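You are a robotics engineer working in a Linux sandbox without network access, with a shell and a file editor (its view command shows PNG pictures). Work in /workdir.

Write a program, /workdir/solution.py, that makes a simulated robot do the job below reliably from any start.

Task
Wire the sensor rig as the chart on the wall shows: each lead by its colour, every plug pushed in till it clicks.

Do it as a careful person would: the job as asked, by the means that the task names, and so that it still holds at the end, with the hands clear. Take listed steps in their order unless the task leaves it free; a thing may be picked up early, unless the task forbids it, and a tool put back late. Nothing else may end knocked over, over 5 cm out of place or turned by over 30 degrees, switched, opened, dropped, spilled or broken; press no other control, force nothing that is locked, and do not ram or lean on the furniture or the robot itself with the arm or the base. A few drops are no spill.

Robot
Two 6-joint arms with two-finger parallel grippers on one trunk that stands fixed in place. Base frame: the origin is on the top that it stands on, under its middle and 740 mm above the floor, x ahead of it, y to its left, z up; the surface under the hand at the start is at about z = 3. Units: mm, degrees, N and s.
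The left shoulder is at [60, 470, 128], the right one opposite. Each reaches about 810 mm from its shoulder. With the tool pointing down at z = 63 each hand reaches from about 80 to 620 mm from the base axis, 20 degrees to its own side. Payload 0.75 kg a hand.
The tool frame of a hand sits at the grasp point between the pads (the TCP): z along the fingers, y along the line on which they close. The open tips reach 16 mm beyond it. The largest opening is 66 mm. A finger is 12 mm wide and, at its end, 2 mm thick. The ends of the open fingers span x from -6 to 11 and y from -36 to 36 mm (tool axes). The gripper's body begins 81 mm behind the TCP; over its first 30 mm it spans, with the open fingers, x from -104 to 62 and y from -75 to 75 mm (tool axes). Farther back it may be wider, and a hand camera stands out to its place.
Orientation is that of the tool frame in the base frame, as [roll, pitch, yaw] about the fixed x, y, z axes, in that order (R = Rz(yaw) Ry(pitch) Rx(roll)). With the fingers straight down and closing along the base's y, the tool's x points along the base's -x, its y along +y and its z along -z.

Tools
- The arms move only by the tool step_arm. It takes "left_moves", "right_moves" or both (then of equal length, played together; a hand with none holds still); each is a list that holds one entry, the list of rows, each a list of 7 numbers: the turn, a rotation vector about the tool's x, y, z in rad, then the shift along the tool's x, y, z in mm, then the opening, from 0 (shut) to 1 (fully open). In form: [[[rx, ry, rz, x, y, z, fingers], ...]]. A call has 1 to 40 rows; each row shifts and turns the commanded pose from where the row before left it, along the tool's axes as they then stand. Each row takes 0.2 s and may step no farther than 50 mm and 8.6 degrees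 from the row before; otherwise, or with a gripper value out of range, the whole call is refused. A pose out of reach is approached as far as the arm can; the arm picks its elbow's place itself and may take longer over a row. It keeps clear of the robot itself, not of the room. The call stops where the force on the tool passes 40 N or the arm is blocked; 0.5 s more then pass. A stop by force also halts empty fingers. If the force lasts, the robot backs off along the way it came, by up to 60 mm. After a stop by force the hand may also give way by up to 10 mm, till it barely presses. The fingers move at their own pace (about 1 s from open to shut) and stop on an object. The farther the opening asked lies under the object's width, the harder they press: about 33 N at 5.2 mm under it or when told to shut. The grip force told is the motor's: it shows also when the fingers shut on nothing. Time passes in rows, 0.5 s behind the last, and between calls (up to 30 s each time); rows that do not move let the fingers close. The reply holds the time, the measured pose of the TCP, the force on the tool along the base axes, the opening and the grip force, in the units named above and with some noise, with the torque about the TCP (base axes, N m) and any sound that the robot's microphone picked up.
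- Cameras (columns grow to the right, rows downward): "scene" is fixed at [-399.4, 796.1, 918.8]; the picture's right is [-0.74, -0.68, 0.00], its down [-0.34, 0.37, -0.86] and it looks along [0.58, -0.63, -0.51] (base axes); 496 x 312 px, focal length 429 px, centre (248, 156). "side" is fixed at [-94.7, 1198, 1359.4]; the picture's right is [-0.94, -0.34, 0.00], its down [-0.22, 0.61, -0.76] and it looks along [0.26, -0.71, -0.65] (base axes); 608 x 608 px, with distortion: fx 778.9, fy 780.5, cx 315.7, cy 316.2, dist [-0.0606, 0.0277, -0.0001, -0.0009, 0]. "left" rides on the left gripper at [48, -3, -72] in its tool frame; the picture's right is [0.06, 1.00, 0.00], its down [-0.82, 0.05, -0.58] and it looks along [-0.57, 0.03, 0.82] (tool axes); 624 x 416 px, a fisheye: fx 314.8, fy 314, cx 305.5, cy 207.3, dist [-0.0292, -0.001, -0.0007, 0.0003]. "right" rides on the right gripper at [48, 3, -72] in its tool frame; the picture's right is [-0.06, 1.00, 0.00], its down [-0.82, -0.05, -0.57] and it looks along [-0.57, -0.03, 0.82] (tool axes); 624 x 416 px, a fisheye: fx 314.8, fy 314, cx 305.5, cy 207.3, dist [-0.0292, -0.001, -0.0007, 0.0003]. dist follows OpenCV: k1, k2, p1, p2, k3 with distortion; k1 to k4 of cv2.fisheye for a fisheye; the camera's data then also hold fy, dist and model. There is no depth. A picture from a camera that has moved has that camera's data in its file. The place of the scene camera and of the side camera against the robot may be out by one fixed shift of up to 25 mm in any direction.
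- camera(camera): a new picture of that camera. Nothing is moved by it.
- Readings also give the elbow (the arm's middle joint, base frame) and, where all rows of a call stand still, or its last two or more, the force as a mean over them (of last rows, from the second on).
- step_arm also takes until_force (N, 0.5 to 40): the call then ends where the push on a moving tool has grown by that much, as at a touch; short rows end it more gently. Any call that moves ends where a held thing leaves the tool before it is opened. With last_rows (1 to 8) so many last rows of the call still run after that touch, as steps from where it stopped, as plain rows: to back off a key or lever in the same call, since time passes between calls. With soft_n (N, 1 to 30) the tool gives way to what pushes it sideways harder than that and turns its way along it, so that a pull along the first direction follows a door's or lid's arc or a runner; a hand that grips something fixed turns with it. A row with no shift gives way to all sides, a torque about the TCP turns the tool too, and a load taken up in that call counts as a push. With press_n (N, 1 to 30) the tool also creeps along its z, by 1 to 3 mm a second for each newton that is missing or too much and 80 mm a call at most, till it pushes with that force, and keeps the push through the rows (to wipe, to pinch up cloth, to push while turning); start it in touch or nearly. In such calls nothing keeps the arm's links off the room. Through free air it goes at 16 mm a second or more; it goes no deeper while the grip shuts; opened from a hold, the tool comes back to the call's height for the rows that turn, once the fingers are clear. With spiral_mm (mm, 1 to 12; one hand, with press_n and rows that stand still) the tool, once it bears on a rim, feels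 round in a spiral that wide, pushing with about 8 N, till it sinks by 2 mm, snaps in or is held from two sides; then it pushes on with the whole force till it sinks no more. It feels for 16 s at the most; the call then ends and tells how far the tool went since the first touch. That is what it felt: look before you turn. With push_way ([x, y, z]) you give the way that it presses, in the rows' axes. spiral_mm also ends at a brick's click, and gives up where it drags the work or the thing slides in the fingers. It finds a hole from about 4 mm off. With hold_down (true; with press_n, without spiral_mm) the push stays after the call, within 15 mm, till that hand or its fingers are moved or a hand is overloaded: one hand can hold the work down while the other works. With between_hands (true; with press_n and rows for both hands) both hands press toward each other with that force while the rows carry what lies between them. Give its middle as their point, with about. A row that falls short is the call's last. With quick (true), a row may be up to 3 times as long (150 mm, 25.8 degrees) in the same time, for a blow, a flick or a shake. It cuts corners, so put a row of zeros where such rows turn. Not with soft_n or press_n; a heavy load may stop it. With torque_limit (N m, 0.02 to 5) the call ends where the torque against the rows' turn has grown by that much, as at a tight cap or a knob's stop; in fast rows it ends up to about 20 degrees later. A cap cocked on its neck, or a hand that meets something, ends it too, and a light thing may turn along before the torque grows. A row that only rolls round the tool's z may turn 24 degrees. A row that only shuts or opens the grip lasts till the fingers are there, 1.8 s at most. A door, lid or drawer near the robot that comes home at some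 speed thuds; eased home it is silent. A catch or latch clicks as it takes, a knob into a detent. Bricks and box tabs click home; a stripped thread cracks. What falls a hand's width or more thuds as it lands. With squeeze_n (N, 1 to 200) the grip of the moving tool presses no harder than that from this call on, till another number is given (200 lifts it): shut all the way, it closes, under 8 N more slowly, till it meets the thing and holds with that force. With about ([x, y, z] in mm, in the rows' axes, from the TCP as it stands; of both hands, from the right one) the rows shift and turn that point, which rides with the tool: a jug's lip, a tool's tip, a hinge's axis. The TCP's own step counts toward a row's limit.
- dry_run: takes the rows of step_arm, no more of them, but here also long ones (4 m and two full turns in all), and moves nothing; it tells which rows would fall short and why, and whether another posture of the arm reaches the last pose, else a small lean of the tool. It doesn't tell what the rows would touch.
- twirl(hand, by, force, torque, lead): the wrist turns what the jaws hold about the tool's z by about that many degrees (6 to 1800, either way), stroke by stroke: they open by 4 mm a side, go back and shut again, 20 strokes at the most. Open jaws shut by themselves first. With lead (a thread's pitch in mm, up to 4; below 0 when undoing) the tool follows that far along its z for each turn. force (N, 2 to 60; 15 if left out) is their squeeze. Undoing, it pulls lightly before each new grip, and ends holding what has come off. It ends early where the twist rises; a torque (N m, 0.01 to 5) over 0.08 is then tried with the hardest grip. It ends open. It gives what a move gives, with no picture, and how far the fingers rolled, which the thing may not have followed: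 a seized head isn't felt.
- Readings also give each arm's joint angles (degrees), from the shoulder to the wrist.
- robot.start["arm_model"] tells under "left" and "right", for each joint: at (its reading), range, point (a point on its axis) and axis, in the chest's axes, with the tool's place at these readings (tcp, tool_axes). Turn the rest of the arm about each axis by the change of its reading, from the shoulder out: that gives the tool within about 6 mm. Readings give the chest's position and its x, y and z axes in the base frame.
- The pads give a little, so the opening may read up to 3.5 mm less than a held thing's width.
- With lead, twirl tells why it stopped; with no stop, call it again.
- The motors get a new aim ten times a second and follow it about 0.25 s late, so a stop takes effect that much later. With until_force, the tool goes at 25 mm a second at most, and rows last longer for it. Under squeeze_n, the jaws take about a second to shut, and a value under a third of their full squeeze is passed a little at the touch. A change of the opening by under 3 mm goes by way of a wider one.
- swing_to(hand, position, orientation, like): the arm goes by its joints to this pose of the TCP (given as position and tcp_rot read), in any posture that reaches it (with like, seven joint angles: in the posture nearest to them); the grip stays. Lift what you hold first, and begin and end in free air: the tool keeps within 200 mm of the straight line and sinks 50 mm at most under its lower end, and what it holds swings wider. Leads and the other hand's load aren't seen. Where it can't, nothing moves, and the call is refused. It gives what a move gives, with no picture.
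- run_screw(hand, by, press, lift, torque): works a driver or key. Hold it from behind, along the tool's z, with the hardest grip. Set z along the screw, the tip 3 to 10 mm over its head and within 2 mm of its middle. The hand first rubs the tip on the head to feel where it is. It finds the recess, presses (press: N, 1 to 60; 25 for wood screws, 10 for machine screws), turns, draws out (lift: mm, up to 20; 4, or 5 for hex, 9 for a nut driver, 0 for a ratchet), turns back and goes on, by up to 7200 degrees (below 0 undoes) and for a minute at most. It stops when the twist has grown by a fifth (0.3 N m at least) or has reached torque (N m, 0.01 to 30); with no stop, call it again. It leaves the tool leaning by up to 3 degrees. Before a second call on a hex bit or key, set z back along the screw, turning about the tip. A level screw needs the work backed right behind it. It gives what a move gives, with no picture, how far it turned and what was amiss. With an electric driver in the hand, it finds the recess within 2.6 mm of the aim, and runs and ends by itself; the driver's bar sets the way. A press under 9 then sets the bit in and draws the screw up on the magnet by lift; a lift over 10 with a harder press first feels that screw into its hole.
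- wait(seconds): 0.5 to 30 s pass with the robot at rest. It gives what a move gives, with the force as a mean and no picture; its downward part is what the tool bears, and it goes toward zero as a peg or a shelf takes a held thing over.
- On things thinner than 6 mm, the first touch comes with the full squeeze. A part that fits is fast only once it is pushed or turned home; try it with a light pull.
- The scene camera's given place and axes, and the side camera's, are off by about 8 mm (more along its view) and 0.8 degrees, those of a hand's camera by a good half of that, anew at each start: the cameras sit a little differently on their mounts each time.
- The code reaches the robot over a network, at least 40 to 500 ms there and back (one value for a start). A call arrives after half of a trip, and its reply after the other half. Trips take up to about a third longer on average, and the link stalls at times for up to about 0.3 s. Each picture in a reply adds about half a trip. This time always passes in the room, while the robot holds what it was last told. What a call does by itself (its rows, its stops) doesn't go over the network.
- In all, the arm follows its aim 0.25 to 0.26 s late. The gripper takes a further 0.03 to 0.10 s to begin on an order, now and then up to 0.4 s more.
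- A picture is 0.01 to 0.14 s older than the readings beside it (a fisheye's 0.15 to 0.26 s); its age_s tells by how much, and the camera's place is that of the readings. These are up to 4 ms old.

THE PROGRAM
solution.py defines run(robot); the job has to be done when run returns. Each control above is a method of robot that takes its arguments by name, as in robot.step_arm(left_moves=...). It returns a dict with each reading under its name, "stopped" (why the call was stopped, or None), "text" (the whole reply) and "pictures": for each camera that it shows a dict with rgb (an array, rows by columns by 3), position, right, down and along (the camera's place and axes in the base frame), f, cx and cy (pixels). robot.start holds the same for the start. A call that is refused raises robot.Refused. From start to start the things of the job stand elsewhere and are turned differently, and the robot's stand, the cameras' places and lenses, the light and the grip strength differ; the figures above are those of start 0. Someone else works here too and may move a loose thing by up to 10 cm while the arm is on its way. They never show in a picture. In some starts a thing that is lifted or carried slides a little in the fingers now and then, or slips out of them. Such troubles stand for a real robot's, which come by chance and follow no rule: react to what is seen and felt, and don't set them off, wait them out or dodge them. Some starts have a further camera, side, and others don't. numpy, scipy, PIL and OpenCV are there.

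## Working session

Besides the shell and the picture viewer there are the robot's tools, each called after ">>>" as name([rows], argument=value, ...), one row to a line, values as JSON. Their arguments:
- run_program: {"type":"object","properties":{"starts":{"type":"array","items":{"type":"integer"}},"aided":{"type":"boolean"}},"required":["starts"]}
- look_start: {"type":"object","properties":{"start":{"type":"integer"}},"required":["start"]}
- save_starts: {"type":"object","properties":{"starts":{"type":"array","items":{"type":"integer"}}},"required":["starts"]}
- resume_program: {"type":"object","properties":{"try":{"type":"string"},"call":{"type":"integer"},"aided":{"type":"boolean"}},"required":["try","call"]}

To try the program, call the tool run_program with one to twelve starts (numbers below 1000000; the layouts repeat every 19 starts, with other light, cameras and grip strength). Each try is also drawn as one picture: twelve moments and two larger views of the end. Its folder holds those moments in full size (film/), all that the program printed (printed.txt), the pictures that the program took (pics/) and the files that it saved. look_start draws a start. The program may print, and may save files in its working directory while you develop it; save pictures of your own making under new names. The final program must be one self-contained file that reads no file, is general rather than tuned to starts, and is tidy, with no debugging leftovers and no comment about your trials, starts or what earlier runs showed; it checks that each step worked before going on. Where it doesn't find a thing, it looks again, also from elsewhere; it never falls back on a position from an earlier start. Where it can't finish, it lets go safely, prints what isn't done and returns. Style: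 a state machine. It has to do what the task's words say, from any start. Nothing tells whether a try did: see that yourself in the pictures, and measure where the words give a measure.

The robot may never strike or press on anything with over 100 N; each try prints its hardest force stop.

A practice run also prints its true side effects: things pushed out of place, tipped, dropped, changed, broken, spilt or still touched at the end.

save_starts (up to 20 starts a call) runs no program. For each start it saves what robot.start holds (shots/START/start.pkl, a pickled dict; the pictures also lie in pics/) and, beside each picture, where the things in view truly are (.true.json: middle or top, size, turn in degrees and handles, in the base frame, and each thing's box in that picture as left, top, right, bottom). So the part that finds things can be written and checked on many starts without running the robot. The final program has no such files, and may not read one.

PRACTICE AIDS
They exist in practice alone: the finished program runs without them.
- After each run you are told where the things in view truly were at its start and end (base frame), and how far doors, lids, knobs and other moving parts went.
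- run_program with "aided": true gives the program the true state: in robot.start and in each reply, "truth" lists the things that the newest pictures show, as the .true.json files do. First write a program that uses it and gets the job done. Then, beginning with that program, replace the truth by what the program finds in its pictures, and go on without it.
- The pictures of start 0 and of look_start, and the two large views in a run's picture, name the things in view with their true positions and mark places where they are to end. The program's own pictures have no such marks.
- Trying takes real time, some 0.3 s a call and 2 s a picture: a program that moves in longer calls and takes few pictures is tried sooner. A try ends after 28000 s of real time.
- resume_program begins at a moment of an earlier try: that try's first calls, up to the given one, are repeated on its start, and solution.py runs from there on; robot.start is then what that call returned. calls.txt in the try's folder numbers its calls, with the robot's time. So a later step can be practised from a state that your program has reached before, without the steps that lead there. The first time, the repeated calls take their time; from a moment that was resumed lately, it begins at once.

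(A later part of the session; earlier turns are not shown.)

```bash
cd /workdir && cat src/1*.py src/2*.py
```

```text
"""Wires the sensor rig as the chart on the wall shows.

A hand camera finds the rig, and the rig's face then serves as a calibration target for the
arm and its camera. The chart is read by matching its words to the labels on the rig. Each
plug is then found, picked up, measured in the fingers, lined up with its socket and pushed home.

The states (see Job), with the ways round trouble in brackets:
    find_rig > read_chart > prepare_left_arm > survey
    survey > approach > [pull_out] > take > line_up > [lay_down] > push > release > survey
    survey > inspect > [press_home] > finish
    any state > [recover] > [let_go] > survey, or finish once there were too many setbacks

Unless said otherwise, places are in the rig's frame: the origin is on the bench under the
middle of the hub's face, x goes into the rig, y to the left and z up. Units: mm, N, radians.
"""
import contextlib
import copy
import functools
import itertools
from collections import Counter, defaultdict
from dataclasses import dataclass
from typing import NamedTuple

import cv2
import numpy as np
from scipy import ndimage
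from scipy.spatial.transform import Rotation

X, Y, Z = np.eye(3)
DEG = np.pi / 180

# The rig: where the search for it begins (base frame), and its face.
RIG_GUESS = (500, -200)
RIG_EDGE = 285.0
SOCKETS = np.array([[0, y, 53.0] for y in (240, 150, 67.5, 22.5, -22.5, -67.5, -150, -240)])
HUB_PORTS = (2, 3, 4, 5)
DEVICES = (0, 1, 6, 7)
HOLE_RADIUS, RING_INNER, RING_OUTER = 4.8, 7.6, 10.5
LABEL_BOTTOM, LABEL_TOP = 73.0, 93.0

# A plug. Its place is the middle of the front rim of its coloured body.
HUES = {"blue": 220, "green": 135, "yellow": 54, "orange": 20}
PLUG_RADIUS, REAR_RADIUS = 7.45, 4.1
BODY_LENGTH, TAPER_LENGTH = 22.4, 10.5
PLUG_TAIL = BODY_LENGTH + TAPER_LENGTH
LEAD_LENGTH, LEAD_RADIUS = 370.0, 2.5
NOSE_REACH = 22.0
SEATED_RIM = 11.5
GRIP_AT = -14.0
MAT_Z = 3.0
LYING_Z = MAT_Z + 7.5

# Corners of a finger in the tool frame; y counts outward from the finger's inner face.
TIP_NEAR, TIP_FAR = np.array([7.7, 0, 16.5]), np.array([-2.45, 0, 16.6])
FINGER_FAR, FINGER_NEAR = np.array([-9.25, 0, -25]), np.array([14.0, 9.3, -10])
TIP_THICKNESS = 1.3
FULL_GAP = 66.0


# ---------------------------------------------------------------- geometry

def unit(v):
    return v / np.linalg.norm(v, axis=-1, keepdims=True)


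def turn(rotvec):
    return Rotation.from_rotvec(rotvec).as_matrix()


def rotvec_of(R):
    return Rotation.from_matrix(R).as_rotvec()


def nearest_rotation(M):
    u, _, vt = np.linalg.svd(M)
    return u @ vt


def axes_along(direction):
    """Axes with x along the direction and y level."""
    left = unit(np.cross(Z, direction))
    return np.column_stack([direction, left, np.cross(direction, left)])


def heading(direction):
    return float(np.arctan2(direction[1], direction[0]))


def attitude(yaw, pitch, roll=0.0):
    """Tool axes with the fingers down, pitched forward, rolled about the heading and yawed."""
    return turn(yaw * Z) @ turn(roll * X) @ turn(-pitch * Y) @ np.diag([-1.0, 1.0, -1.0])


def grid(origin, across, down, width, height):
    return (origin + np.arange(width)[None, :, None] * across
            + np.arange(height)[:, None, None] * down)


@dataclass
class Pose:
    p: np.ndarray
    R: np.ndarray

    def __matmul__(self, other):
        return Pose(self.p + self.R @ other.p, self.R @ other.R)

    def inverse(self):
        return Pose(-self.R.T @ self.p, self.R.T)

    def apply(self, points):
        return points @ self.R.T + self.p

    def shifted(self, shift):
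        return Pose(self.p + shift, self.R)

    def nudged(self, step):
        """Shifted by step[:3] and turned about its own origin by step[3:]."""
        return Pose(self.p + step[:3], turn(step[3:]) @ self.R)

    def step_to(self, other):
        return np.r_[other.p - self.p, rotvec_of(other.R @ self.R.T)]


class View:
    """A fisheye picture, white-balanced, with its camera's pose, the fingers' gap and the hold on a plug."""

    def __init__(self, picture, gap=FULL_GAP, hold=None):
        self.gap, self.hold = gap, hold
        self.focal = np.array([picture["f"], picture.get("fy", picture["f"])])
        self.centre = np.array([picture["cx"], picture["cy"]])
        self.dist = np.asarray(picture["dist"], float)
        axes = np.column_stack([picture["right"], picture["down"], picture["along"]])
        self.reported = Pose(np.asarray(picture["position"], float), nearest_rotation(axes))
        self.pose = self.reported
        self.tool = None
        self.located = False
        rgb = np.asarray(picture["rgb"], np.float32)
        sample = rgb[::3, ::3].reshape(-1, 3)
        level = sample.mean(1)
        neutral = (level > 70) & (level < 235) & (np.ptp(sample, axis=1) < 0.3 * level)
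        if neutral.sum() > 50:
            rgb = rgb / np.median(sample[neutral] / level[neutral, None], axis=0)
        self.rgb = rgb
        self.grey = rgb.mean(2)

    def chroma(self):
        return {colour: chroma(self.rgb, colour) for colour in HUES}

    def coloured(self):
        return {colour: is_coloured(self.chroma[colour], self.grey) for colour in HUES}

    def ground(self):
        """Where each pixel's ray comes down to the height of a lying plug; far off if it never does."""
        height, width = self.grey.shape
        pixels = np.stack(np.meshgrid(np.arange(width), np.arange(height)), -1).astype(float)
        rays = self.rays(pixels)
        fall = np.where(self.inside(pixels, 2), np.minimum(rays[..., 2], -1e-3), -1e-3)
        return (self.pose.p + rays * ((LYING_Z - self.pose.p[2]) / fall)[..., None]).astype(np.float32)

    def lead_width(self):
        """Room enough, in pixels, for the width of a lead near the mat."""
        return int(np.clip(3400 / (self.pose.p[2] - LYING_Z), 9, 37)) | 1

    def covered(self):
        """For each colour, where leads of the other colours may hide it."""
        others = {colour: np.any([self.coloured[other] for other in other_colours(colour)], axis=0) for colour in HUES}
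        return {colour: widened(others[colour], 5 + self.lead_width // 20 * 2) for colour in HUES}

    def mended(self):
        """Each colour's strength, carried on under the leads that cross it."""
        bridge = disc(self.lead_width)
        return {colour: np.where(self.covered[colour], cv2.morphologyEx(own, cv2.MORPH_CLOSE, bridge), own)
                for colour, own in self.chroma.items()}

    def _stretch(self, angle):
        a2, k = angle * angle, self.dist
        return 1 + a2 * (k[0] + a2 * (k[1] + a2 * (k[2] + a2 * k[3])))

    def project(self, points, pose=None):
        pose = pose or self.pose
        q = (points - pose.p) @ pose.R
        radius = np.hypot(q[..., 0], q[..., 1]) + 1e-9
        angle = np.minimum(np.arctan2(radius, q[..., 2]), 1.5)
        return q[..., :2] * (angle * self._stretch(angle) / radius)[..., None] * self.focal + self.centre

    def rays(self, pixels):
        m = (pixels - self.centre) / self.focal
        radius = np.hypot(m[..., 0], m[..., 1]) + 1e-12
        angle = radius
        for _ in range(8):
            angle = radius / self._stretch(angle)
        own = np.concatenate([m * (np.sin(angle) / radius)[..., None], np.cos(angle)[..., None]], -1)
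        return own @ self.pose.R.T

    def inside(self, pixels, margin=5):
        height, width = self.grey.shape
        in_lens = np.linalg.norm((pixels - self.centre) / self.focal, axis=-1) < 0.97
        return (in_lens & (pixels[..., 0] > margin) & (pixels[..., 0] < width - 1 - margin)
                & (pixels[..., 1] > margin) & (pixels[..., 1] < height - 1 - margin))

    def sample(self, image, points, outside=0):
        """The image's values at a 2-d array of points in space."""
        pixels = self.project(points).astype(np.float32)
        return cv2.remap(image, pixels[..., 0], pixels[..., 1], cv2.INTER_LINEAR, borderValue=outside)

    def pose_jacobian(self, points, pose):
        """The points' pixels and how they move when the camera's pose is nudged."""
        pixels = self.project(points, pose)
        steps = np.diag([0.05] * 3 + [1e-4] * 3)
        columns = [(self.project(points, pose.nudged(s)) - pixels) / s.sum() for s in steps]
        return pixels, np.stack(columns, -1)


def chroma(rgb, colour):
    """How strongly each pixel shows a lead's colour; greys and other hues give zero."""
    a = rgb[..., 0] - 0.5 * (rgb[..., 1] + rgb[..., 2])
    b = 0.866 * (rgb[..., 1] - rgb[..., 2])
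    cos, sin = np.cos(HUES[colour] * DEG), np.sin(HUES[colour] * DEG)
    along, across = a * cos + b * sin, np.abs(b * cos - a * sin)
    return np.maximum(along - 2.5 * np.maximum(across - 0.2 * along - 3, 0), 0).astype(np.float32)


def other_colours(colour):
    return [other for other in HUES if other != colour]


def disc(size):
    return cv2.getStructuringElement(cv2.MORPH_ELLIPSE, (size, size))


def widened(mask, size):
    return cv2.dilate(mask.astype(np.uint8), disc(size))


def is_coloured(strength, grey):
    return strength > np.maximum(12, 0.3 * grey)


@dataclass
class Edges:
    """Edge points in a picture, with the image's slope across them and its values on both sides."""
    pixels: np.ndarray
    normals: np.ndarray
    slope: np.ndarray
    before: np.ndarray
    after: np.ndarray

    def misses(self, pixels):
        return ((pixels - self.pixels) * self.normals).sum(-1)


def find_edges(view, image, points, tangents, outward, reach, rising):
    """Searches across an outline, up to reach mm each way, for the steepest step in the image.

    rising is +1 where the image grows brighter outward and -1 where it grows darker.
    """
    start = view.project(points)
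    along = unit(view.project(points + 0.1 * tangents) - start + 1e-9)
    normals = np.column_stack([along[:, 1], -along[:, 0]])
    scale = ((view.project(points + outward) - start) * normals).sum(1)
    normals *= np.where(scale < 0, -1, 1)[:, None]
    span = np.maximum(reach * np.abs(scale), 1.5)
    offsets = np.arange(-np.ceil(span.max()) - 3, np.ceil(span.max()) + 3.1, 0.5)
    line = (start[:, None] + normals[:, None] * offsets[None, :, None]).astype(np.float32)
    profile = cv2.remap(image, line[..., 0], line[..., 1], cv2.INTER_LINEAR, borderMode=cv2.BORDER_REPLICATE)
    slope = 2 * np.reshape(rising, (-1, 1)) * ndimage.gaussian_filter1d(profile, 1.5, axis=1, order=1)
    peak = (slope >= np.roll(slope, 1, 1)) & (slope > np.roll(slope, -1, 1))
    near = np.abs(offsets) <= span[:, None]
    merit = slope * peak * near * np.exp(-0.5 * (offsets / span[:, None]) ** 2)
    rows = np.arange(len(points))
    k = merit[:, 4:-4].argmax(1) + 4
    left, top, right = slope[rows, k - 1], slope[rows, k], slope[rows, k + 1]
    fine = np.clip(0.5 * (left - right) / np.minimum(left - 2 * top + right, -1e-6), -1, 1)
    pixels = start + normals * (offsets[k] + 0.5 * fine)[:, None]
    valid = (merit[rows, k] > 0) & view.inside(pixels)
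    return Edges(pixels, normals, top * valid, profile[rows, k - 4], profile[rows, k + 4])


def robust_weights(misses, usable, least=0.3):
    spread = max(least, 1.5 * np.median(np.abs(misses[usable])))
    return usable / (1 + 0.5 * (misses / spread) ** 2) ** 2 / spread ** 2


# ---------------------------------------------------------------- kinematics and calibration

class Chain:
    """An arm's kinematics in the base frame, as its motors read it."""

    def __init__(self, start, side):
        model = start["arm_model"][side]
        self.used = [i for i, axis in enumerate(model["axis"]) if np.linalg.norm(axis) > 0.5]
        chest = Pose(np.array(start["chest position"], float), np.array(start["chest axes"], float).T)
        self.home = np.radians(model["at"])[self.used]
        self.limits = np.radians(model["range"])[self.used]
        self.points = chest.apply(np.array(model["point"]))[self.used]
        self.axes = unit((np.array(model["axis"]) @ chest.R.T)[self.used])
        self.tool = chest @ Pose(np.array(model["tcp"], float), nearest_rotation(np.array(model["tool_axes"]).T))

    def links(self, q):
        """The tool's pose, and each joint's axis and a point on it."""
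        R, shift = np.eye(3), np.zeros(3)
        axes, points = np.empty((6, 3)), np.empty((6, 3))
        for j, joint in enumerate(turn(self.axes * (q - self.home)[:, None])):
            axes[j], points[j] = R @ self.axes[j], R @ self.points[j] + shift
            R = R @ joint
            shift = points[j] - R @ self.points[j]
        return Pose(shift, R) @ self.tool, axes, points

    def pose(self, q):
        return self.links(q)[0]

    def jacobian(self, q, point=None):
        pose, axes, points = self.links(q)
        return np.vstack([np.cross(axes, (pose.p if point is None else point) - points).T, axes.T])

    def solve(self, goal, q):
        """The joint angles near q that come closest to the goal, and the miss in mm."""
        scale = np.array([1, 1, 1, 200, 200, 200.0])
        for _ in range(40):
            miss = self.pose(q).step_to(goal) * scale
            if np.abs(miss).max() < 0.01:
                break
            J = self.jacobian(q) * scale[:, None]
            step = np.linalg.solve(J.T @ J + 25 * np.eye(6), J.T @ miss)
            q = np.clip(q + step / max(1, np.abs(step).max() / 0.4), *self.limits.T)
        return q, float(np.linalg.norm(miss))

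    def loads(self, q):
        """Rough torques (N m) that the arm's own weight puts on its joints."""
        pose, axes, points = self.links(q)
        masses = ((1, 0.8, 0.25 * points[1] + 0.75 * points[2]), (2, 0.75, 0.5 * (points[2] + points[4])),
                  (5, 0.9, pose.p - 115 * pose.R[:, 2]))
        torques = np.zeros(6)
        for last, mass, centre in masses:
            n = last + 1
            torques[:n] += mass * 9.8e-3 * (np.cross(centre - points[:n], -Z) * axes[:n]).sum(1)
        return torques


class Calibration:
    """Estimates where the rig stands and how each arm and camera differ from their readings.

    Unknowns: the rig's place and yaw in the base frame and, for each arm, the joints' offsets,
    the joints' flex under the arm's weight, the camera's shift and turn on its mount and the
    arm's shift and turn on its seat.
    """
    RIG_SPREAD = np.array([70, 150, 2, 8 * DEG])
    OFFSET_SPREAD = np.array([1.2, 1.2, 1.2, 3, 2, 3]) * DEG
    FLEX_SPREAD = np.array([1e-3, 0.15, 0.2, 0.3, 0.4, 1e-3]) * DEG
    MOUNT_SPREAD = np.r_[[5.0] * 3, [0.6 * DEG] * 3]
    SEAT_SPREAD = np.r_[[1.0] * 3, [0.5 * DEG] * 3]
    UNMODELLED = np.diag(np.r_[[0.6] * 3, [0.12 * DEG] * 3] ** 2)

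    def __init__(self, start):
        self.chains, self.mounts, self.first = {}, {}, {}
        for n, side in enumerate(("right", "left")):
            self.chains[side] = Chain(start, side)
            self.mounts[side] = read_pose(start, side).inverse() @ View(start["pictures"][side]).reported
            self.first[side] = 4 + 24 * n
        arm = np.r_[self.OFFSET_SPREAD, self.FLEX_SPREAD, self.MOUNT_SPREAD, self.SEAT_SPREAD]
        self.prior_weight = np.diag(np.r_[self.RIG_SPREAD, arm, arm] ** -2.0)
        self.prior = np.zeros(len(self.prior_weight))
        self.x = self.prior.copy()
        self.covariance = np.linalg.inv(self.prior_weight)
        self.sightings = []

    def assume_rig(self, x, y):
        self.sightings = []
        self.prior[:2] = x, y
        self.x = self.prior.copy()
        self.covariance = np.linalg.inv(self.prior_weight)

    @property
    def base(self):
        """The base frame, seen from the rig's."""
        return Pose(self.x[:3], turn(self.x[3] * Z)).inverse()

    def _part(self, side, part):
        return slice(self.first[side] + 6 * part, self.first[side] + 6 * part + 6)

    def _bend(self, side, q):
        return self.x[self._part(side, 0)] + self.x[self._part(side, 1)] * self.chains[side].loads(q)

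    def mount(self, side):
        return self.mounts[side].nudged(self.x[self._part(side, 2)])

    def seat(self, side):
        """The frame of an arm's readings, seen from the rig's."""
        foot = Pose(self.chains[side].points[0], np.eye(3))
        return self.base @ foot.nudged(self.x[self._part(side, 3)]) @ foot.inverse()

    def tool(self, side, q):
        """The tool's true pose at these readings."""
        return self.seat(side) @ self.chains[side].pose(q + self._bend(side, q))

    def joints(self, side, goal, q):
        """The readings near q that put the tool truly at the goal, and the miss in mm."""
        goal = self.seat(side).inverse() @ goal
        for _ in range(2):
            bent, miss = self.chains[side].solve(goal, q + self._bend(side, q))
            q = bent - self._bend(side, bent)
        return q, miss

    def camera(self, side, q):
        """The camera's true pose at these readings, and its derivative by the unknowns."""
        chain, base = self.chains[side], self.seat(side)
        bent = q + self._bend(side, q)
        tool = chain.pose(bent)
        camera = tool @ self.mount(side)
        A = np.zeros((6, len(self.x)))
        J = np.kron(np.eye(2), base.R) @ chain.jacobian(bent, camera.p)
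        A[:, self._part(side, 0)] = J
        A[:, self._part(side, 1)] = J * chain.loads(q)
        A[:, self._part(side, 2)] = np.kron(np.eye(2), base.R @ tool.R)
        swing = np.block([[np.eye(3), np.cross(camera.p - chain.points[0], np.eye(3))], [np.zeros((3, 3)), np.eye(3)]])
        A[:, self._part(side, 3)] = np.kron(np.eye(2), base.R) @ swing
        camera = base @ camera
        A[:3, :3] = -base.R
        A[:, 3] = -np.r_[np.cross(Z, camera.p), Z]
        return camera, A

    def expect(self, side, q):
        camera, A = self.camera(side, q)
        return camera, A @ self.covariance @ A.T + self.UNMODELLED

    def add_mount(self, side, step, weight):
        """Takes in the mount's error as measured from the fingers."""
        part = self._part(side, 2)
        self.prior[part] = self.x[part] = step
        self.prior_weight[part, part] = weight
        self.solve()

    def add_sighting(self, side, q, pose, weight):
        """Takes in a camera pose measured from the rig's face, which is too low to tell its pitch well."""
        swing = np.r_[np.cross(Y, pose.p - 65 * Z), Y] * 0.5 * DEG
        noise = self.UNMODELLED + np.outer(swing, swing)
        self.sightings.append((side, q, pose, weight @ np.linalg.inv(np.eye(6) + noise @ weight)))
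        self.solve()

    def solve(self):
        for _ in range(6):
            H, b = self.prior_weight.copy(), self.prior_weight @ (self.prior - self.x)
            for n, (side, q, pose, weight) in enumerate(self.sightings):
                camera, A = self.camera(side, q)
                miss = camera.step_to(pose)
                if 3 < n < len(self.sightings) - 1:
                    weight = weight / (1 + miss @ weight @ miss / 30)
                H += A.T @ weight @ A
                b += A.T @ weight @ miss
            self.covariance = np.linalg.inv(H)
            step = self.covariance @ b
            self.x = self.x + step
            if step @ H @ step < 20:
                break


def read_pose(reading, side):
    R = Rotation.from_euler("xyz", reading[side + "_tcp_rot"], degrees=True).as_matrix()
    return Pose(np.array(reading[side + "_position"], float), R)


def finger_outline(gap):
    """Points, tangents and outward directions on the fingertips' outline, in the tool frame."""
    points, tangents, outward = [], [], []
    for sign in (-1, 1):
        sides = ((TIP_NEAR, TIP_FAR, np.linspace(0.15, 0.85, 8), -Y),
                 (TIP_FAR, FINGER_FAR, np.linspace(0.05, 1, 16), -Y),
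                 (TIP_NEAR + TIP_THICKNESS * Y, FINGER_NEAR, np.linspace(0.1, 1, 12), X + 0.5 * Z))
        for a, b, shares, out in sides:
            mirror = np.array([1, sign, 1])
            points.append((a + shares[:, None] * (b - a) + 0.5 * gap * Y) * mirror)
            tangents.append(np.tile(unit(b - a) * mirror, (len(shares), 1)))
            outward.append(np.tile(unit(out) * mirror, (len(shares), 1)))
    return np.vstack(points), np.vstack(tangents), np.vstack(outward)


def measure_mount(views, nominal):
    """The camera's error on its mount and the weight of it, from views of the open fingers."""
    view = copy.copy(views[0])
    image = np.max([v.grey for v in views], axis=0)
    points, tangents, outward = finger_outline(view.gap)
    sight = points - nominal.p
    across = unit(np.cross(tangents, sight))
    across *= np.sign((across * outward).sum(1))[:, None]
    shifts = np.array(list(itertools.product(np.arange(-15, 15.1, 1.25), repeat=3)))
    view.pose = nominal
    inner = view.sample(image, (points - across)[None] - shifts[:, None])
    outer = view.sample(image, (points + across)[None] - shifts[:, None])
    step = np.r_[shifts[np.clip((outer - inner) / (outer + inner + 10), -0.1, 0.3).mean(1).argmax()], np.zeros(3)]
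    prior = np.diag(Calibration.MOUNT_SPREAD ** -2.0)
    for reach in (2, 1.5, 1, 0.7):
        view.pose = nominal.nudged(step)
        edges = find_edges(view, image, points, tangents, across, reach, 1)
        usable = edges.slope > 4
        if usable.sum() < 40:
            return None
        pixels, J = view.pose_jacobian(points, view.pose)
        misses, J = edges.misses(pixels), np.einsum("na,nab->nb", edges.normals, J)
        weighted = J.T * robust_weights(misses, usable) / 8
        step = step - np.linalg.solve(weighted @ J + prior, weighted @ misses + prior @ step)
    if np.mean(usable & (np.abs(misses) < 0.8)) < 0.6:
        return None
    return step, weighted @ J + prior
```

```bash
cd /workdir && cat src/5*.py src/6*.py
```

```text
# ---------------------------------------------------------------- moving an arm

class Setback(Exception):
    """A step did not work out, but may be tried again."""


@contextlib.contextmanager
def noted(step):
    """Lets a Setback end a step early, and prints it."""
    try:
        yield
    except Setback as setback:
        print(f"{step}: {setback}")


class Arm:
    """Moves an arm to true poses, making up for its calibration and its soft, sticky joints."""
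    HALF_BAND = np.array([0.17, 0.85, 0.5, 0.15, 0.2, 0.2]) * DEG
    STIFFNESS = np.array([75, 160, 237, 70, 70, 20]) * 1000.0
    LONGEST_REACH = 585.0

    def __init__(self, robot, side, calibration):
        self.robot, self.side, self.calibration = robot, side, calibration
        self.chain = calibration.chains[side]
        self.opening = 1.0
        self.calibrated = False
        self.clicked = self.popped = False
        self._read(robot.start)
        self._forget_command()

    def _read(self, reply):
        self.reply = reply
        self.gap = reply[self.side + "_finger_gap"]
        self._listen(reply)
        guess = np.radians(reply[self.side + "_joint angles"])[self.chain.used]
        self.q = self.chain.solve(read_pose(reply, self.side), guess)[0]

    def _listen(self, reply):
        """A plug clicks as it latches and pops as it is pulled out."""
        heard = str(reply.get("heard"))
        self.clicked |= "snap" in heard or "click" in heard
        self.popped |= "pop" in heard

    def _forget_command(self):
        """slack: where each joint stands in its dead band. leaning: the joints' wind-up in a push."""
        self.target, self.slack, self.leaning = self.q, np.zeros(6), np.zeros(6)

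    @property
    def pose(self):
        return self.calibration.tool(self.side, self.q)

    @property
    def force(self):
        return self.calibration.base.R @ self.reply[self.side + "_wrist_force"]

    @property
    def holding(self):
        return self.opening == 0 and 11.5 < self.gap < 16

    def strain(self, goal):
        """Zero for an easy pose, more near full stretch or with a straight wrist, inf out of reach."""
        q, miss = self.calibration.joints(self.side, goal, self.chain.home)
        points = self.chain.links(q)[2]
        reach = np.linalg.norm(points[4] - points[1])
        if miss > 1 or reach > self.LONGEST_REACH:
            return np.inf
        return max(0, reach - self.LONGEST_REACH + 25) / 25 + max(0, 15 - abs(q[4]) / DEG) / 4

    def joints(self, goal, near):
        q, miss = self.calibration.joints(self.side, goal, near)
        if miss > 2:
            raise Setback("a pose is out of reach")
        return q

    def row(self, command, step):
        return [*map(float, command.R.T @ step[3:]), *map(float, command.R.T @ step[:3]), self.opening]

    def send(self, rows, rest):
        rows = rows + [[0.0] * 6 + [self.opening]] * rest
        for first in range(0, len(rows), 40):
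            self._read(self.robot.step_arm(**{self.side + "_moves": [rows[first:first + 40]]}))
            if self.reply["stopped"]:
                self._forget_command()
                raise Setback(self.reply["stopped"])

    def path_through(self, goals, stride):
        """Joint angles along straight lines through the goals, slowing down at the end."""
        path, pose, q = [], self.pose, self.q
        for goal in goals:
            step = pose.step_to(goal)
            count = int(max(np.linalg.norm(step[:3]) / stride, np.linalg.norm(step[3:]) / (7 * DEG))) + 1
            shares = np.arange(1, count + 1) / count
            if goal is goals[-1]:
                shares = np.r_[shares[:-1], 1 - 0.25 / count, 1]
            for share in shares:
                q = self.joints(pose.nudged(share * step), q)
                path.append(q)
            pose = goal
        return path

    def move(self, *goals, stride=35):
        """Runs through the goals; a joint that turns back gets its dead band added."""
        rows, q, slack = [], self.q, self.slack
        command = self.chain.pose(q + slack * self.HALF_BAND)
        for target in self.path_through(goals, stride):
            slack, q = np.clip(slack + (target - q) / (0.03 * DEG), -1, 1), target
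            step = command.step_to(self.chain.pose(q + slack * self.HALF_BAND))
            parts = int(max(np.linalg.norm(step[:3]) / 48, np.linalg.norm(step[3:]) / (8.3 * DEG))) + 1
            for _ in range(parts):
                rows.append(self.row(command, step / parts))
                command = command.nudged(step / parts)
        self.send(rows, 2)
        self.target, self.slack = q, slack

    def edge(self, goal, gain=0.5):
        """A small step on to the goal that also makes up a share of the last step's miss."""
        offset = self.slack * self.HALF_BAND
        last = self.chain.pose(self.target + offset)
        command = last.nudged(gain * last.step_to(self.chain.pose(self.q + offset)))
        self.target = self.joints(goal, self.q)
        self.send([self.row(command, command.step_to(self.chain.pose(self.target + offset)))], 1)

    def lean(self, force, steer):
        """Winds the joints up to push with a force, and nudges the tool by steer."""
        to_base = self.calibration.base.R.T
        J = self.chain.jacobian(self.q)
        leaning = J[:3].T @ (to_base @ force) / self.STIFFNESS
        step = J @ (leaning - self.leaning) + np.kron(np.eye(2), to_base) @ steer
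        self.leaning = leaning
        parts = int(np.linalg.norm(step[:3]) / 10) + 1
        self.send([self.row(self.chain.pose(self.q), step / parts)] * parts, 2)

    def relax(self):
        if self.leaning.any():
            self.lean(np.zeros(3), np.zeros(6))
            self._forget_command()

    def set_gap(self, gap):
        self.opening = float(gap / FULL_GAP)
        self.send([], 4)

    def look(self, filled, match=0, hold=None):
        """A picture with its true pose. With match, at least so many sockets must be recognised."""
        reply = self.robot.camera(camera=self.side)
        self._listen(reply)
        view, calibration = View(reply["pictures"][self.side], self.gap, hold), self.calibration
        self.q = self.chain.solve(view.reported @ calibration.mounts[self.side].inverse(), self.q)[0]
        locate(view, calibration, self.side, self.q, filled, match)
        return view


def locate(view, calibration, side, q, filled, match):
    """Sets a view's true pose from the rig's face, if that shows, and improves the calibration."""
    to_tool = calibration.mount(side).inverse()
    expected, covariance = calibration.expect(side, q)
    view.pose = expected
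    view.tool = expected @ to_tool
    if match:
        count, pose = match_sockets(view, covariance)
        if count < match:
            return
        view.pose, view.tool = pose, pose @ to_tool
    sighting = fit_face(view, covariance, filled)
    if sighting is None:
        view.pose = expected
    else:
        calibration.add_sighting(side, q, *sighting)
        view.located = True
    view.tool = view.pose @ calibration.mount(side).inverse()


# ---------------------------------------------------------------- planning

PITCH = 32 * DEG
GRASP_GAP = 26.0
PINCH_GAP = 32.0
CARRY_Z = 76.0
RELAY_COST = 12.0
# The right arm faces the rig; the left one only helps out with plugs beyond its reach.
ARM_COST = {"right": 0.0, "left": 8.0}


def hand_points():
    """Points on the fingers, the gripper's body and its two cameras, in the tool frame."""
    sections = ((16.5, -2.5, 7.7, 1.5), (-10, -7, 14, 9.5), (-38, -12, 21, 35), (-70, -17, 28, 42))
    fingers = [(x, sign * (0.5 * GRASP_GAP + y), z) for z, far, near, thickness in sections
               for x in (far, near) for y in (0, thickness) for sign in (-1, 1)]
    blocks = (((-30, 30), (-75, -25, 25, 75), (-81, -140)), ((-104, -60), (-25, 25), (-81, -130)),
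              ((35, 62), (-15, 15), (-60, -95)))
    return np.array(fingers + [point for block in blocks for point in itertools.product(*block)], float)


HAND_POINTS = hand_points()


def collides(tool, filled):
    """Whether the hand would touch the bench, the rig, the tools beside it, the wall or a plug that is in."""
    x, y, z = tool.apply(HAND_POINTS).T
    hit = (z < MAT_Z + 10) & (HAND_POINTS[:, 2] < -20) | (x > WALL_X - 15)
    hit |= (np.abs(y) < RIG_EDGE) & (x > -4) & (z < 102)
    hit |= (y > RIG_EDGE + 65) & (z < np.where(x < -200, 130, 45))
    hit |= (np.abs(np.abs(y) - 195) < 80) & (x > 12) & (z < 176)
    for socket in filled:
        hit |= (x > -48) & (np.hypot(y - SOCKETS[socket, 1], z - SOCKETS[socket, 2]) < 11)
    return bool(hit.any())


def can_come_down(tool, filled):
    """Whether the hand gets there from above, without turning its back on the rig."""
    return tool.R[1, 1] > np.cos(110 * DEG) and not any(collides(tool.shifted(h * Z), filled) for h in range(0, 61, 12))


def centred(hold):
    """The hold once the closing fingers have brought the round plug to their middle plane."""
    ahead, left = unit(hold.R[:, 0] * (X + Z)), np.sign(hold.R[1, 1]) * Y
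    return Pose(hold.p * (X + Z), np.column_stack([ahead, left, np.cross(ahead, left)]))


def make_hold(pitch, roll=0.0, backward=False, along=GRIP_AT, depth=6.0):
    """A plug's pose in the tool frame, with the fingertips reaching depth mm past its axis."""
    R = attitude(0, pitch)
    tip = np.array([-5, 0, 0.45 * GRASP_GAP * abs(np.sin(roll)) - depth])
    tool = Pose(along * X, turn(np.pi * backward * Z) @ turn(roll * X)) @ Pose(tip - R @ TIP_NEAR, R)
    return tool.inverse()


def grasp_pose(plug_pose, hold):
    """The tool's pose for a hold, kept off the mat."""
    tool = plug_pose @ hold.inverse()
    lowest = tool.apply(HAND_POINTS)[:, 2].min()
    return tool.shifted(max(0, MAT_Z + 1.2 - lowest) * Z)


def plug_at_socket(socket, distance, R):
    """A plug's pose with its nose that far in front of a socket."""
    return Pose(SOCKETS[socket] - distance * X - NOSE_REACH * R[:, 0], R)


def plan_insertion(arm, hold, socket, filled):
    """The cost and the plug's axes for the best way to push it in with this hold."""
    best = np.inf, None
    for roll in sorted(range(-35, 36, 7), key=abs):
        cost = abs(roll) / 14
        if cost >= best[0]:
            break
        R = turn(roll * DEG * X)
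        tool = plug_at_socket(socket, SEATED_RIM - NOSE_REACH, R) @ hold.inverse()
        if tool.R[0, 0] < 0 and not collides(tool, filled):
            best = min(best, (cost + arm.strain(tool), R), key=lambda option: option[0])
    return best


@dataclass
class Grasp:
    """How an arm takes a plug; backward is with the plug's nose towards the wrist."""
    arm: Arm
    pitch: float
    roll: float
    backward: bool
    cost: float

    def hold(self, **options):
        return make_hold(self.pitch, self.roll, self.backward, **options)


def plan_grasp(arms, plug, socket, filled):
    """The best way to take a plug: one that serves to push it in, else one to lay it down anew."""
    options = [Grasp(arm, pitch * DEG, roll * DEG, backward,
                     abs(pitch - PITCH / DEG) / 6 + abs(roll) / 4 + ARM_COST[arm.side] + RELAY_COST * backward)
               for arm in arms for pitch in (32, 27, 22, 37, 42, 10, 0, -15) for roll in (0, -7, 7, -14, 14)
               for backward in (False, True)]
    best = None
    for grasp in sorted(options, key=lambda option: option.cost):
        if best and grasp.cost >= best.cost:
            break
        tool = grasp_pose(plug.pose, grasp.hold())
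        if not can_come_down(tool, filled):
            continue
        grasp.cost += grasp.arm.strain(tool)
        if np.isfinite(grasp.cost) and not grasp.backward:
            grasp.cost += min(RELAY_COST, plan_insertion(grasp.arm, centred(grasp.hold()), socket, filled)[0])
        if grasp.cost < (best.cost if best else np.inf):
            best = grasp
    return best


def clutter(view, plug_pose):
    """The share of the ground right beside a plug on which leads show."""
    points = np.array([[(GRIP_AT + x, y, -4.5) for x in range(-8, 9, 2)] for y in (-19, -16, -13, -10, 10, 13, 16, 19)])
    return float(leads_at([view], plug_pose.apply(points)).mean())


def backward_of(tool):
    """The level direction in which the hand backs away from its fingertips."""
    return np.cross(Z, unit(tool.R[:, 1] * (X + Y)))


def offset(tool, back=0, aside=0, up=0):
    """A pose so far behind the tool's, to its left and above it."""
    backward = backward_of(tool)
    return tool.shifted(back * backward + aside * np.cross(backward, Z) + up * Z)


def plan_side_view(arm, tool, filled, side):
    """A pose high over a grasp and to one side of it, so that the heights of plug and leads show."""
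    for aside in (-45 * side, 45 * side, 0):
        pose = Pose(offset(tool, 25, aside, 110).p, attitude(heading(-backward_of(tool)), 8 * DEG))
        if not collides(pose, filled) and arm.strain(pose) < 1:
            return pose
    return tool.shifted(95 * Z)


class Way(NamedTuple):
    """A way to get the fingers round a plug, and how likely a lead is to come under or between them.

    They land so far back from the tool's last pose to get under a lead, or so far aside to shoulder one away.
    """
    risk: float
    tool: Pose
    gap: float
    back: int
    aside: int


def swept(tools, inner, outer):
    """For each of the tool's poses, points level with the fingertips on a strip to either side of its middle."""
    strips = np.array([(x, sign * y, TIP_NEAR[2])
                       for x in range(-5, 12, 4) for sign in (-1, 1) for y in np.linspace(inner, outer, 3)])
    return np.array([tool.apply(strips) for tool in tools])


def ways_in(grasp, plug, views, filled):
    """The ways to a plug, least risky first."""
    landings = [(back, 0) for back in range(0, 49, 12)] + [(0, aside) for aside in (-36, -27, -18, 18, 27, 36)]
    heights = np.arange(0, 51, 5)
    ways = []
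    for along, gap, (back, aside) in itertools.product((0, 5, -3), (GRASP_GAP, 22), landings):
        tool = grasp_pose(plug.pose, grasp.hold(along=GRIP_AT + along))
        if not all(can_come_down(offset(tool, share * back, share * aside), filled) for share in (0.5, 1)):
            continue
        descent = [offset(tool, back, aside * (height >= 15), height) for height in heights]
        blocked = leads_at(views, swept(descent, 10.5, 0.5 * gap + 3), unseen=True)
        blocked |= leads_at(views, swept(descent, 1.5, 7.5), other_colours(plug.colour))
        bother = (back + abs(aside)) / 300 + 0.1 * bool(back or aside) + abs(along) / 60 + 0.05 * (gap < GRASP_GAP)
        ways.append(Way(blocked.mean(1) @ np.where(heights > 5, 1, 0.3) + bother, tool, gap, back, aside))
    return sorted(ways, key=lambda way: way.risk)


def plan_pull(arms, plug, views, filled, anchors):
    """An arm, a pose for pinching the plug's lead clear of the others, and the shift that draws the plug there.

    anchors holds the socket of the lead's other end, if that is in; the lead must stay slack. None if there is no room.
    """
    column = np.array([[(x, y, z) for x in range(-12, 13, 4) for y in range(-20, 21, 4)] for z in range(5, 56, 5)])
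    options = []
    for place in trace_lead(views, plug):
        ground = Pose(place.p * (X + Y), place.R)
        shift = (place.p - plug.point(GRIP_AT)) * (X + Y) - max(0, place.p[0] + 80) * X
        crossed = [leads_at(views, ground.apply(column) + share * shift, other_colours(plug.colour)).mean()
                   for share in (0, 0.33, 0.67, 1)]
        slack = LEAD_LENGTH - np.linalg.norm(place.p - plug.point(-PLUG_TAIL))
        if crossed[0] > 0.005 or any(np.linalg.norm(place.p + shift - SOCKETS[s]) > slack for s in anchors):
            continue
        after = Plug(plug.colour, plug.pose.shifted(shift))
        cost = 20 * sum(crossed) + 2 * is_overhung(views, after) + abs(np.linalg.norm(shift) - 60) / 40
        options += [(cost + abs(pitch - 10) / 40 + ARM_COST[arm.side], arm, place, pitch, backward, shift)
                    for arm in arms for pitch in (10, 30, -10) for backward in (False, True)]
    for _, arm, place, pitch, backward, shift in sorted(options, key=lambda option: option[0]):
        tool = grasp_pose(place, make_hold(pitch * DEG, backward=backward, along=0, depth=10))
        if all(can_come_down(pose, filled) and np.isfinite(arm.strain(pose)) for pose in (tool, tool.shifted(shift))):
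            return arm, tool, shift
    return None


def lead_course(ends):
    """Points along the likely course of a lead between two plugs' poses, seen from above."""
    (a, b), (back_a, back_b) = [end.apply(-PLUG_TAIL * X)[:2] for end in ends], [-end.R[:2, 0] for end in ends]
    t, pull = np.linspace(0, 1, 61)[:, None], np.arange(40, 300, 10.0)[:, None, None]
    courses = ((1 - t) ** 3 * a + 3 * (1 - t) ** 2 * t * (a + pull * back_a)
               + 3 * (1 - t) * t ** 2 * (b + pull * back_b) + t ** 3 * b)
    lengths = np.linalg.norm(np.diff(courses, axis=1), axis=2).sum(1)
    return courses[np.abs(lengths - LEAD_LENGTH).argmin()]


def order_tasks(plugs, wiring, filled, crossings):
    """Rates each pair of a plug's number and a socket as the next task, by how far leads will then be in the way.

    A lead under a loose one should wait, or it carries that one off.
    """
    plugs = [Plug(plug.colour, plug.pose) for plug in plugs]

    @functools.cache
    def hanging(colour, moved):
        """The course of a lead that has an end in a socket, and how much each point of it hinders."""
        sockets = [s for s in (*filled, *dict(moved).values()) if wiring[s] == colour]
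        ends = [Pose(SOCKETS[s] - SEATED_RIM * X, np.eye(3)) for s in sockets]
        ends += [plug.pose for n, plug in enumerate(plugs) if plug.colour == colour and n not in dict(moved)]
        course = lead_course(ends[:2] if len(ends) > 1 else [ends[0], ends[0].shifted(-100 * X)])
        course = course if len(sockets) == 2 else course[:45]
        return course, 4 + 8 * np.exp(-((course[:, 0] + 40) / 60) ** 2)

    @functools.cache
    def hindrance(colour, moved, n, socket):
        if not moved and all(wiring[s] != colour for s in filled):
            return 0.0
        course, weight = hanging(colour, moved)
        at_plug, at_socket = [np.max(weight * np.exp(-np.sum((course - place[:2]) ** 2, axis=1) / 32 ** 2))
                              for place in (plugs[n].point(GRIP_AT - 8), SOCKETS[socket] - 65 * X)]
        return at_plug + 0.5 * at_socket * (colour != plugs[n].colour)

    @functools.cache
    def travel(n, socket):
        """Long ways cost, and so does twisting the lead over itself."""
        plug, y = plugs[n], SOCKETS[socket, 1]
        twisted = any((mate.pose.p[1] - plug.pose.p[1]) * (SOCKETS[s, 1] - y) < 0 for mate in plugs for s in wiring
                      if mate.colour == wiring[s] == plug.colour and s not in filled)
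        return ((plug.pose.p[1] - y) / 200) ** 2 + 1.5 * twisted

    def costs(done):
        moved = {colour: frozenset(task for task in done if wiring[task[1]] == colour) for colour in HUES}
        ends_in = Counter(wiring[s] for s in (*filled, *dict(done).values()))
        half_done = {colour for colour in HUES if ends_in[colour] == 1}
        buried = {lower for lower, upper in crossings if ends_in[upper] < 2}
        return {(n, socket): sum(hindrance(colour, moved[colour], n, socket) for colour in HUES) + travel(n, socket)
                + 9 * (plug.colour in buried) + 0.7 * len(half_done - {plug.colour}) + rest(done | {(n, socket)})
                for n, plug in enumerate(plugs) if n not in dict(done) for socket in wiring
                if wiring[socket] == plug.colour and socket not in filled and socket not in dict(done).values()}

    @functools.cache
    def rest(done):
        return min(costs(done).values(), default=0.0)

    return costs(frozenset())


def plan_lay_down(arm, hold, socket, filled, views):
    """A free place on the mat where the held plug can be laid so that it is easy to take again."""
    now = arm.pose @ hold
    options = []
    for x, y, yaw in itertools.product((-90, -120, -150), range(-220, 221, 20), range(-90, 91, 30)):
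        pose = Pose(np.array([x, y, LYING_Z]), turn(yaw * DEG * Z))
        around = np.array([[(u, v, -4.5) for u in range(-35, 21, 5)] for v in range(-21, 22, 3)])
        crowding = max(leads_at([view], pose.apply(around)).mean() for view in views)
        under_lead = any(abs(y - SOCKETS[s, 1]) < 25 for s in filled)
        distance = np.linalg.norm(pose.p - now.p) + 0.5 * abs(y - SOCKETS[socket, 1])
        options.append((30 * crowding + 2 * under_lead + abs(yaw) / 20 + distance / 80 + 3 * (y > 190), pose))
    for _, pose in sorted(options, key=lambda option: option[0]):
        tool = grasp_pose(pose, hold)
        if can_come_down(tool, filled) and np.isfinite(arm.strain(tool)):
            return tool
    return None
```

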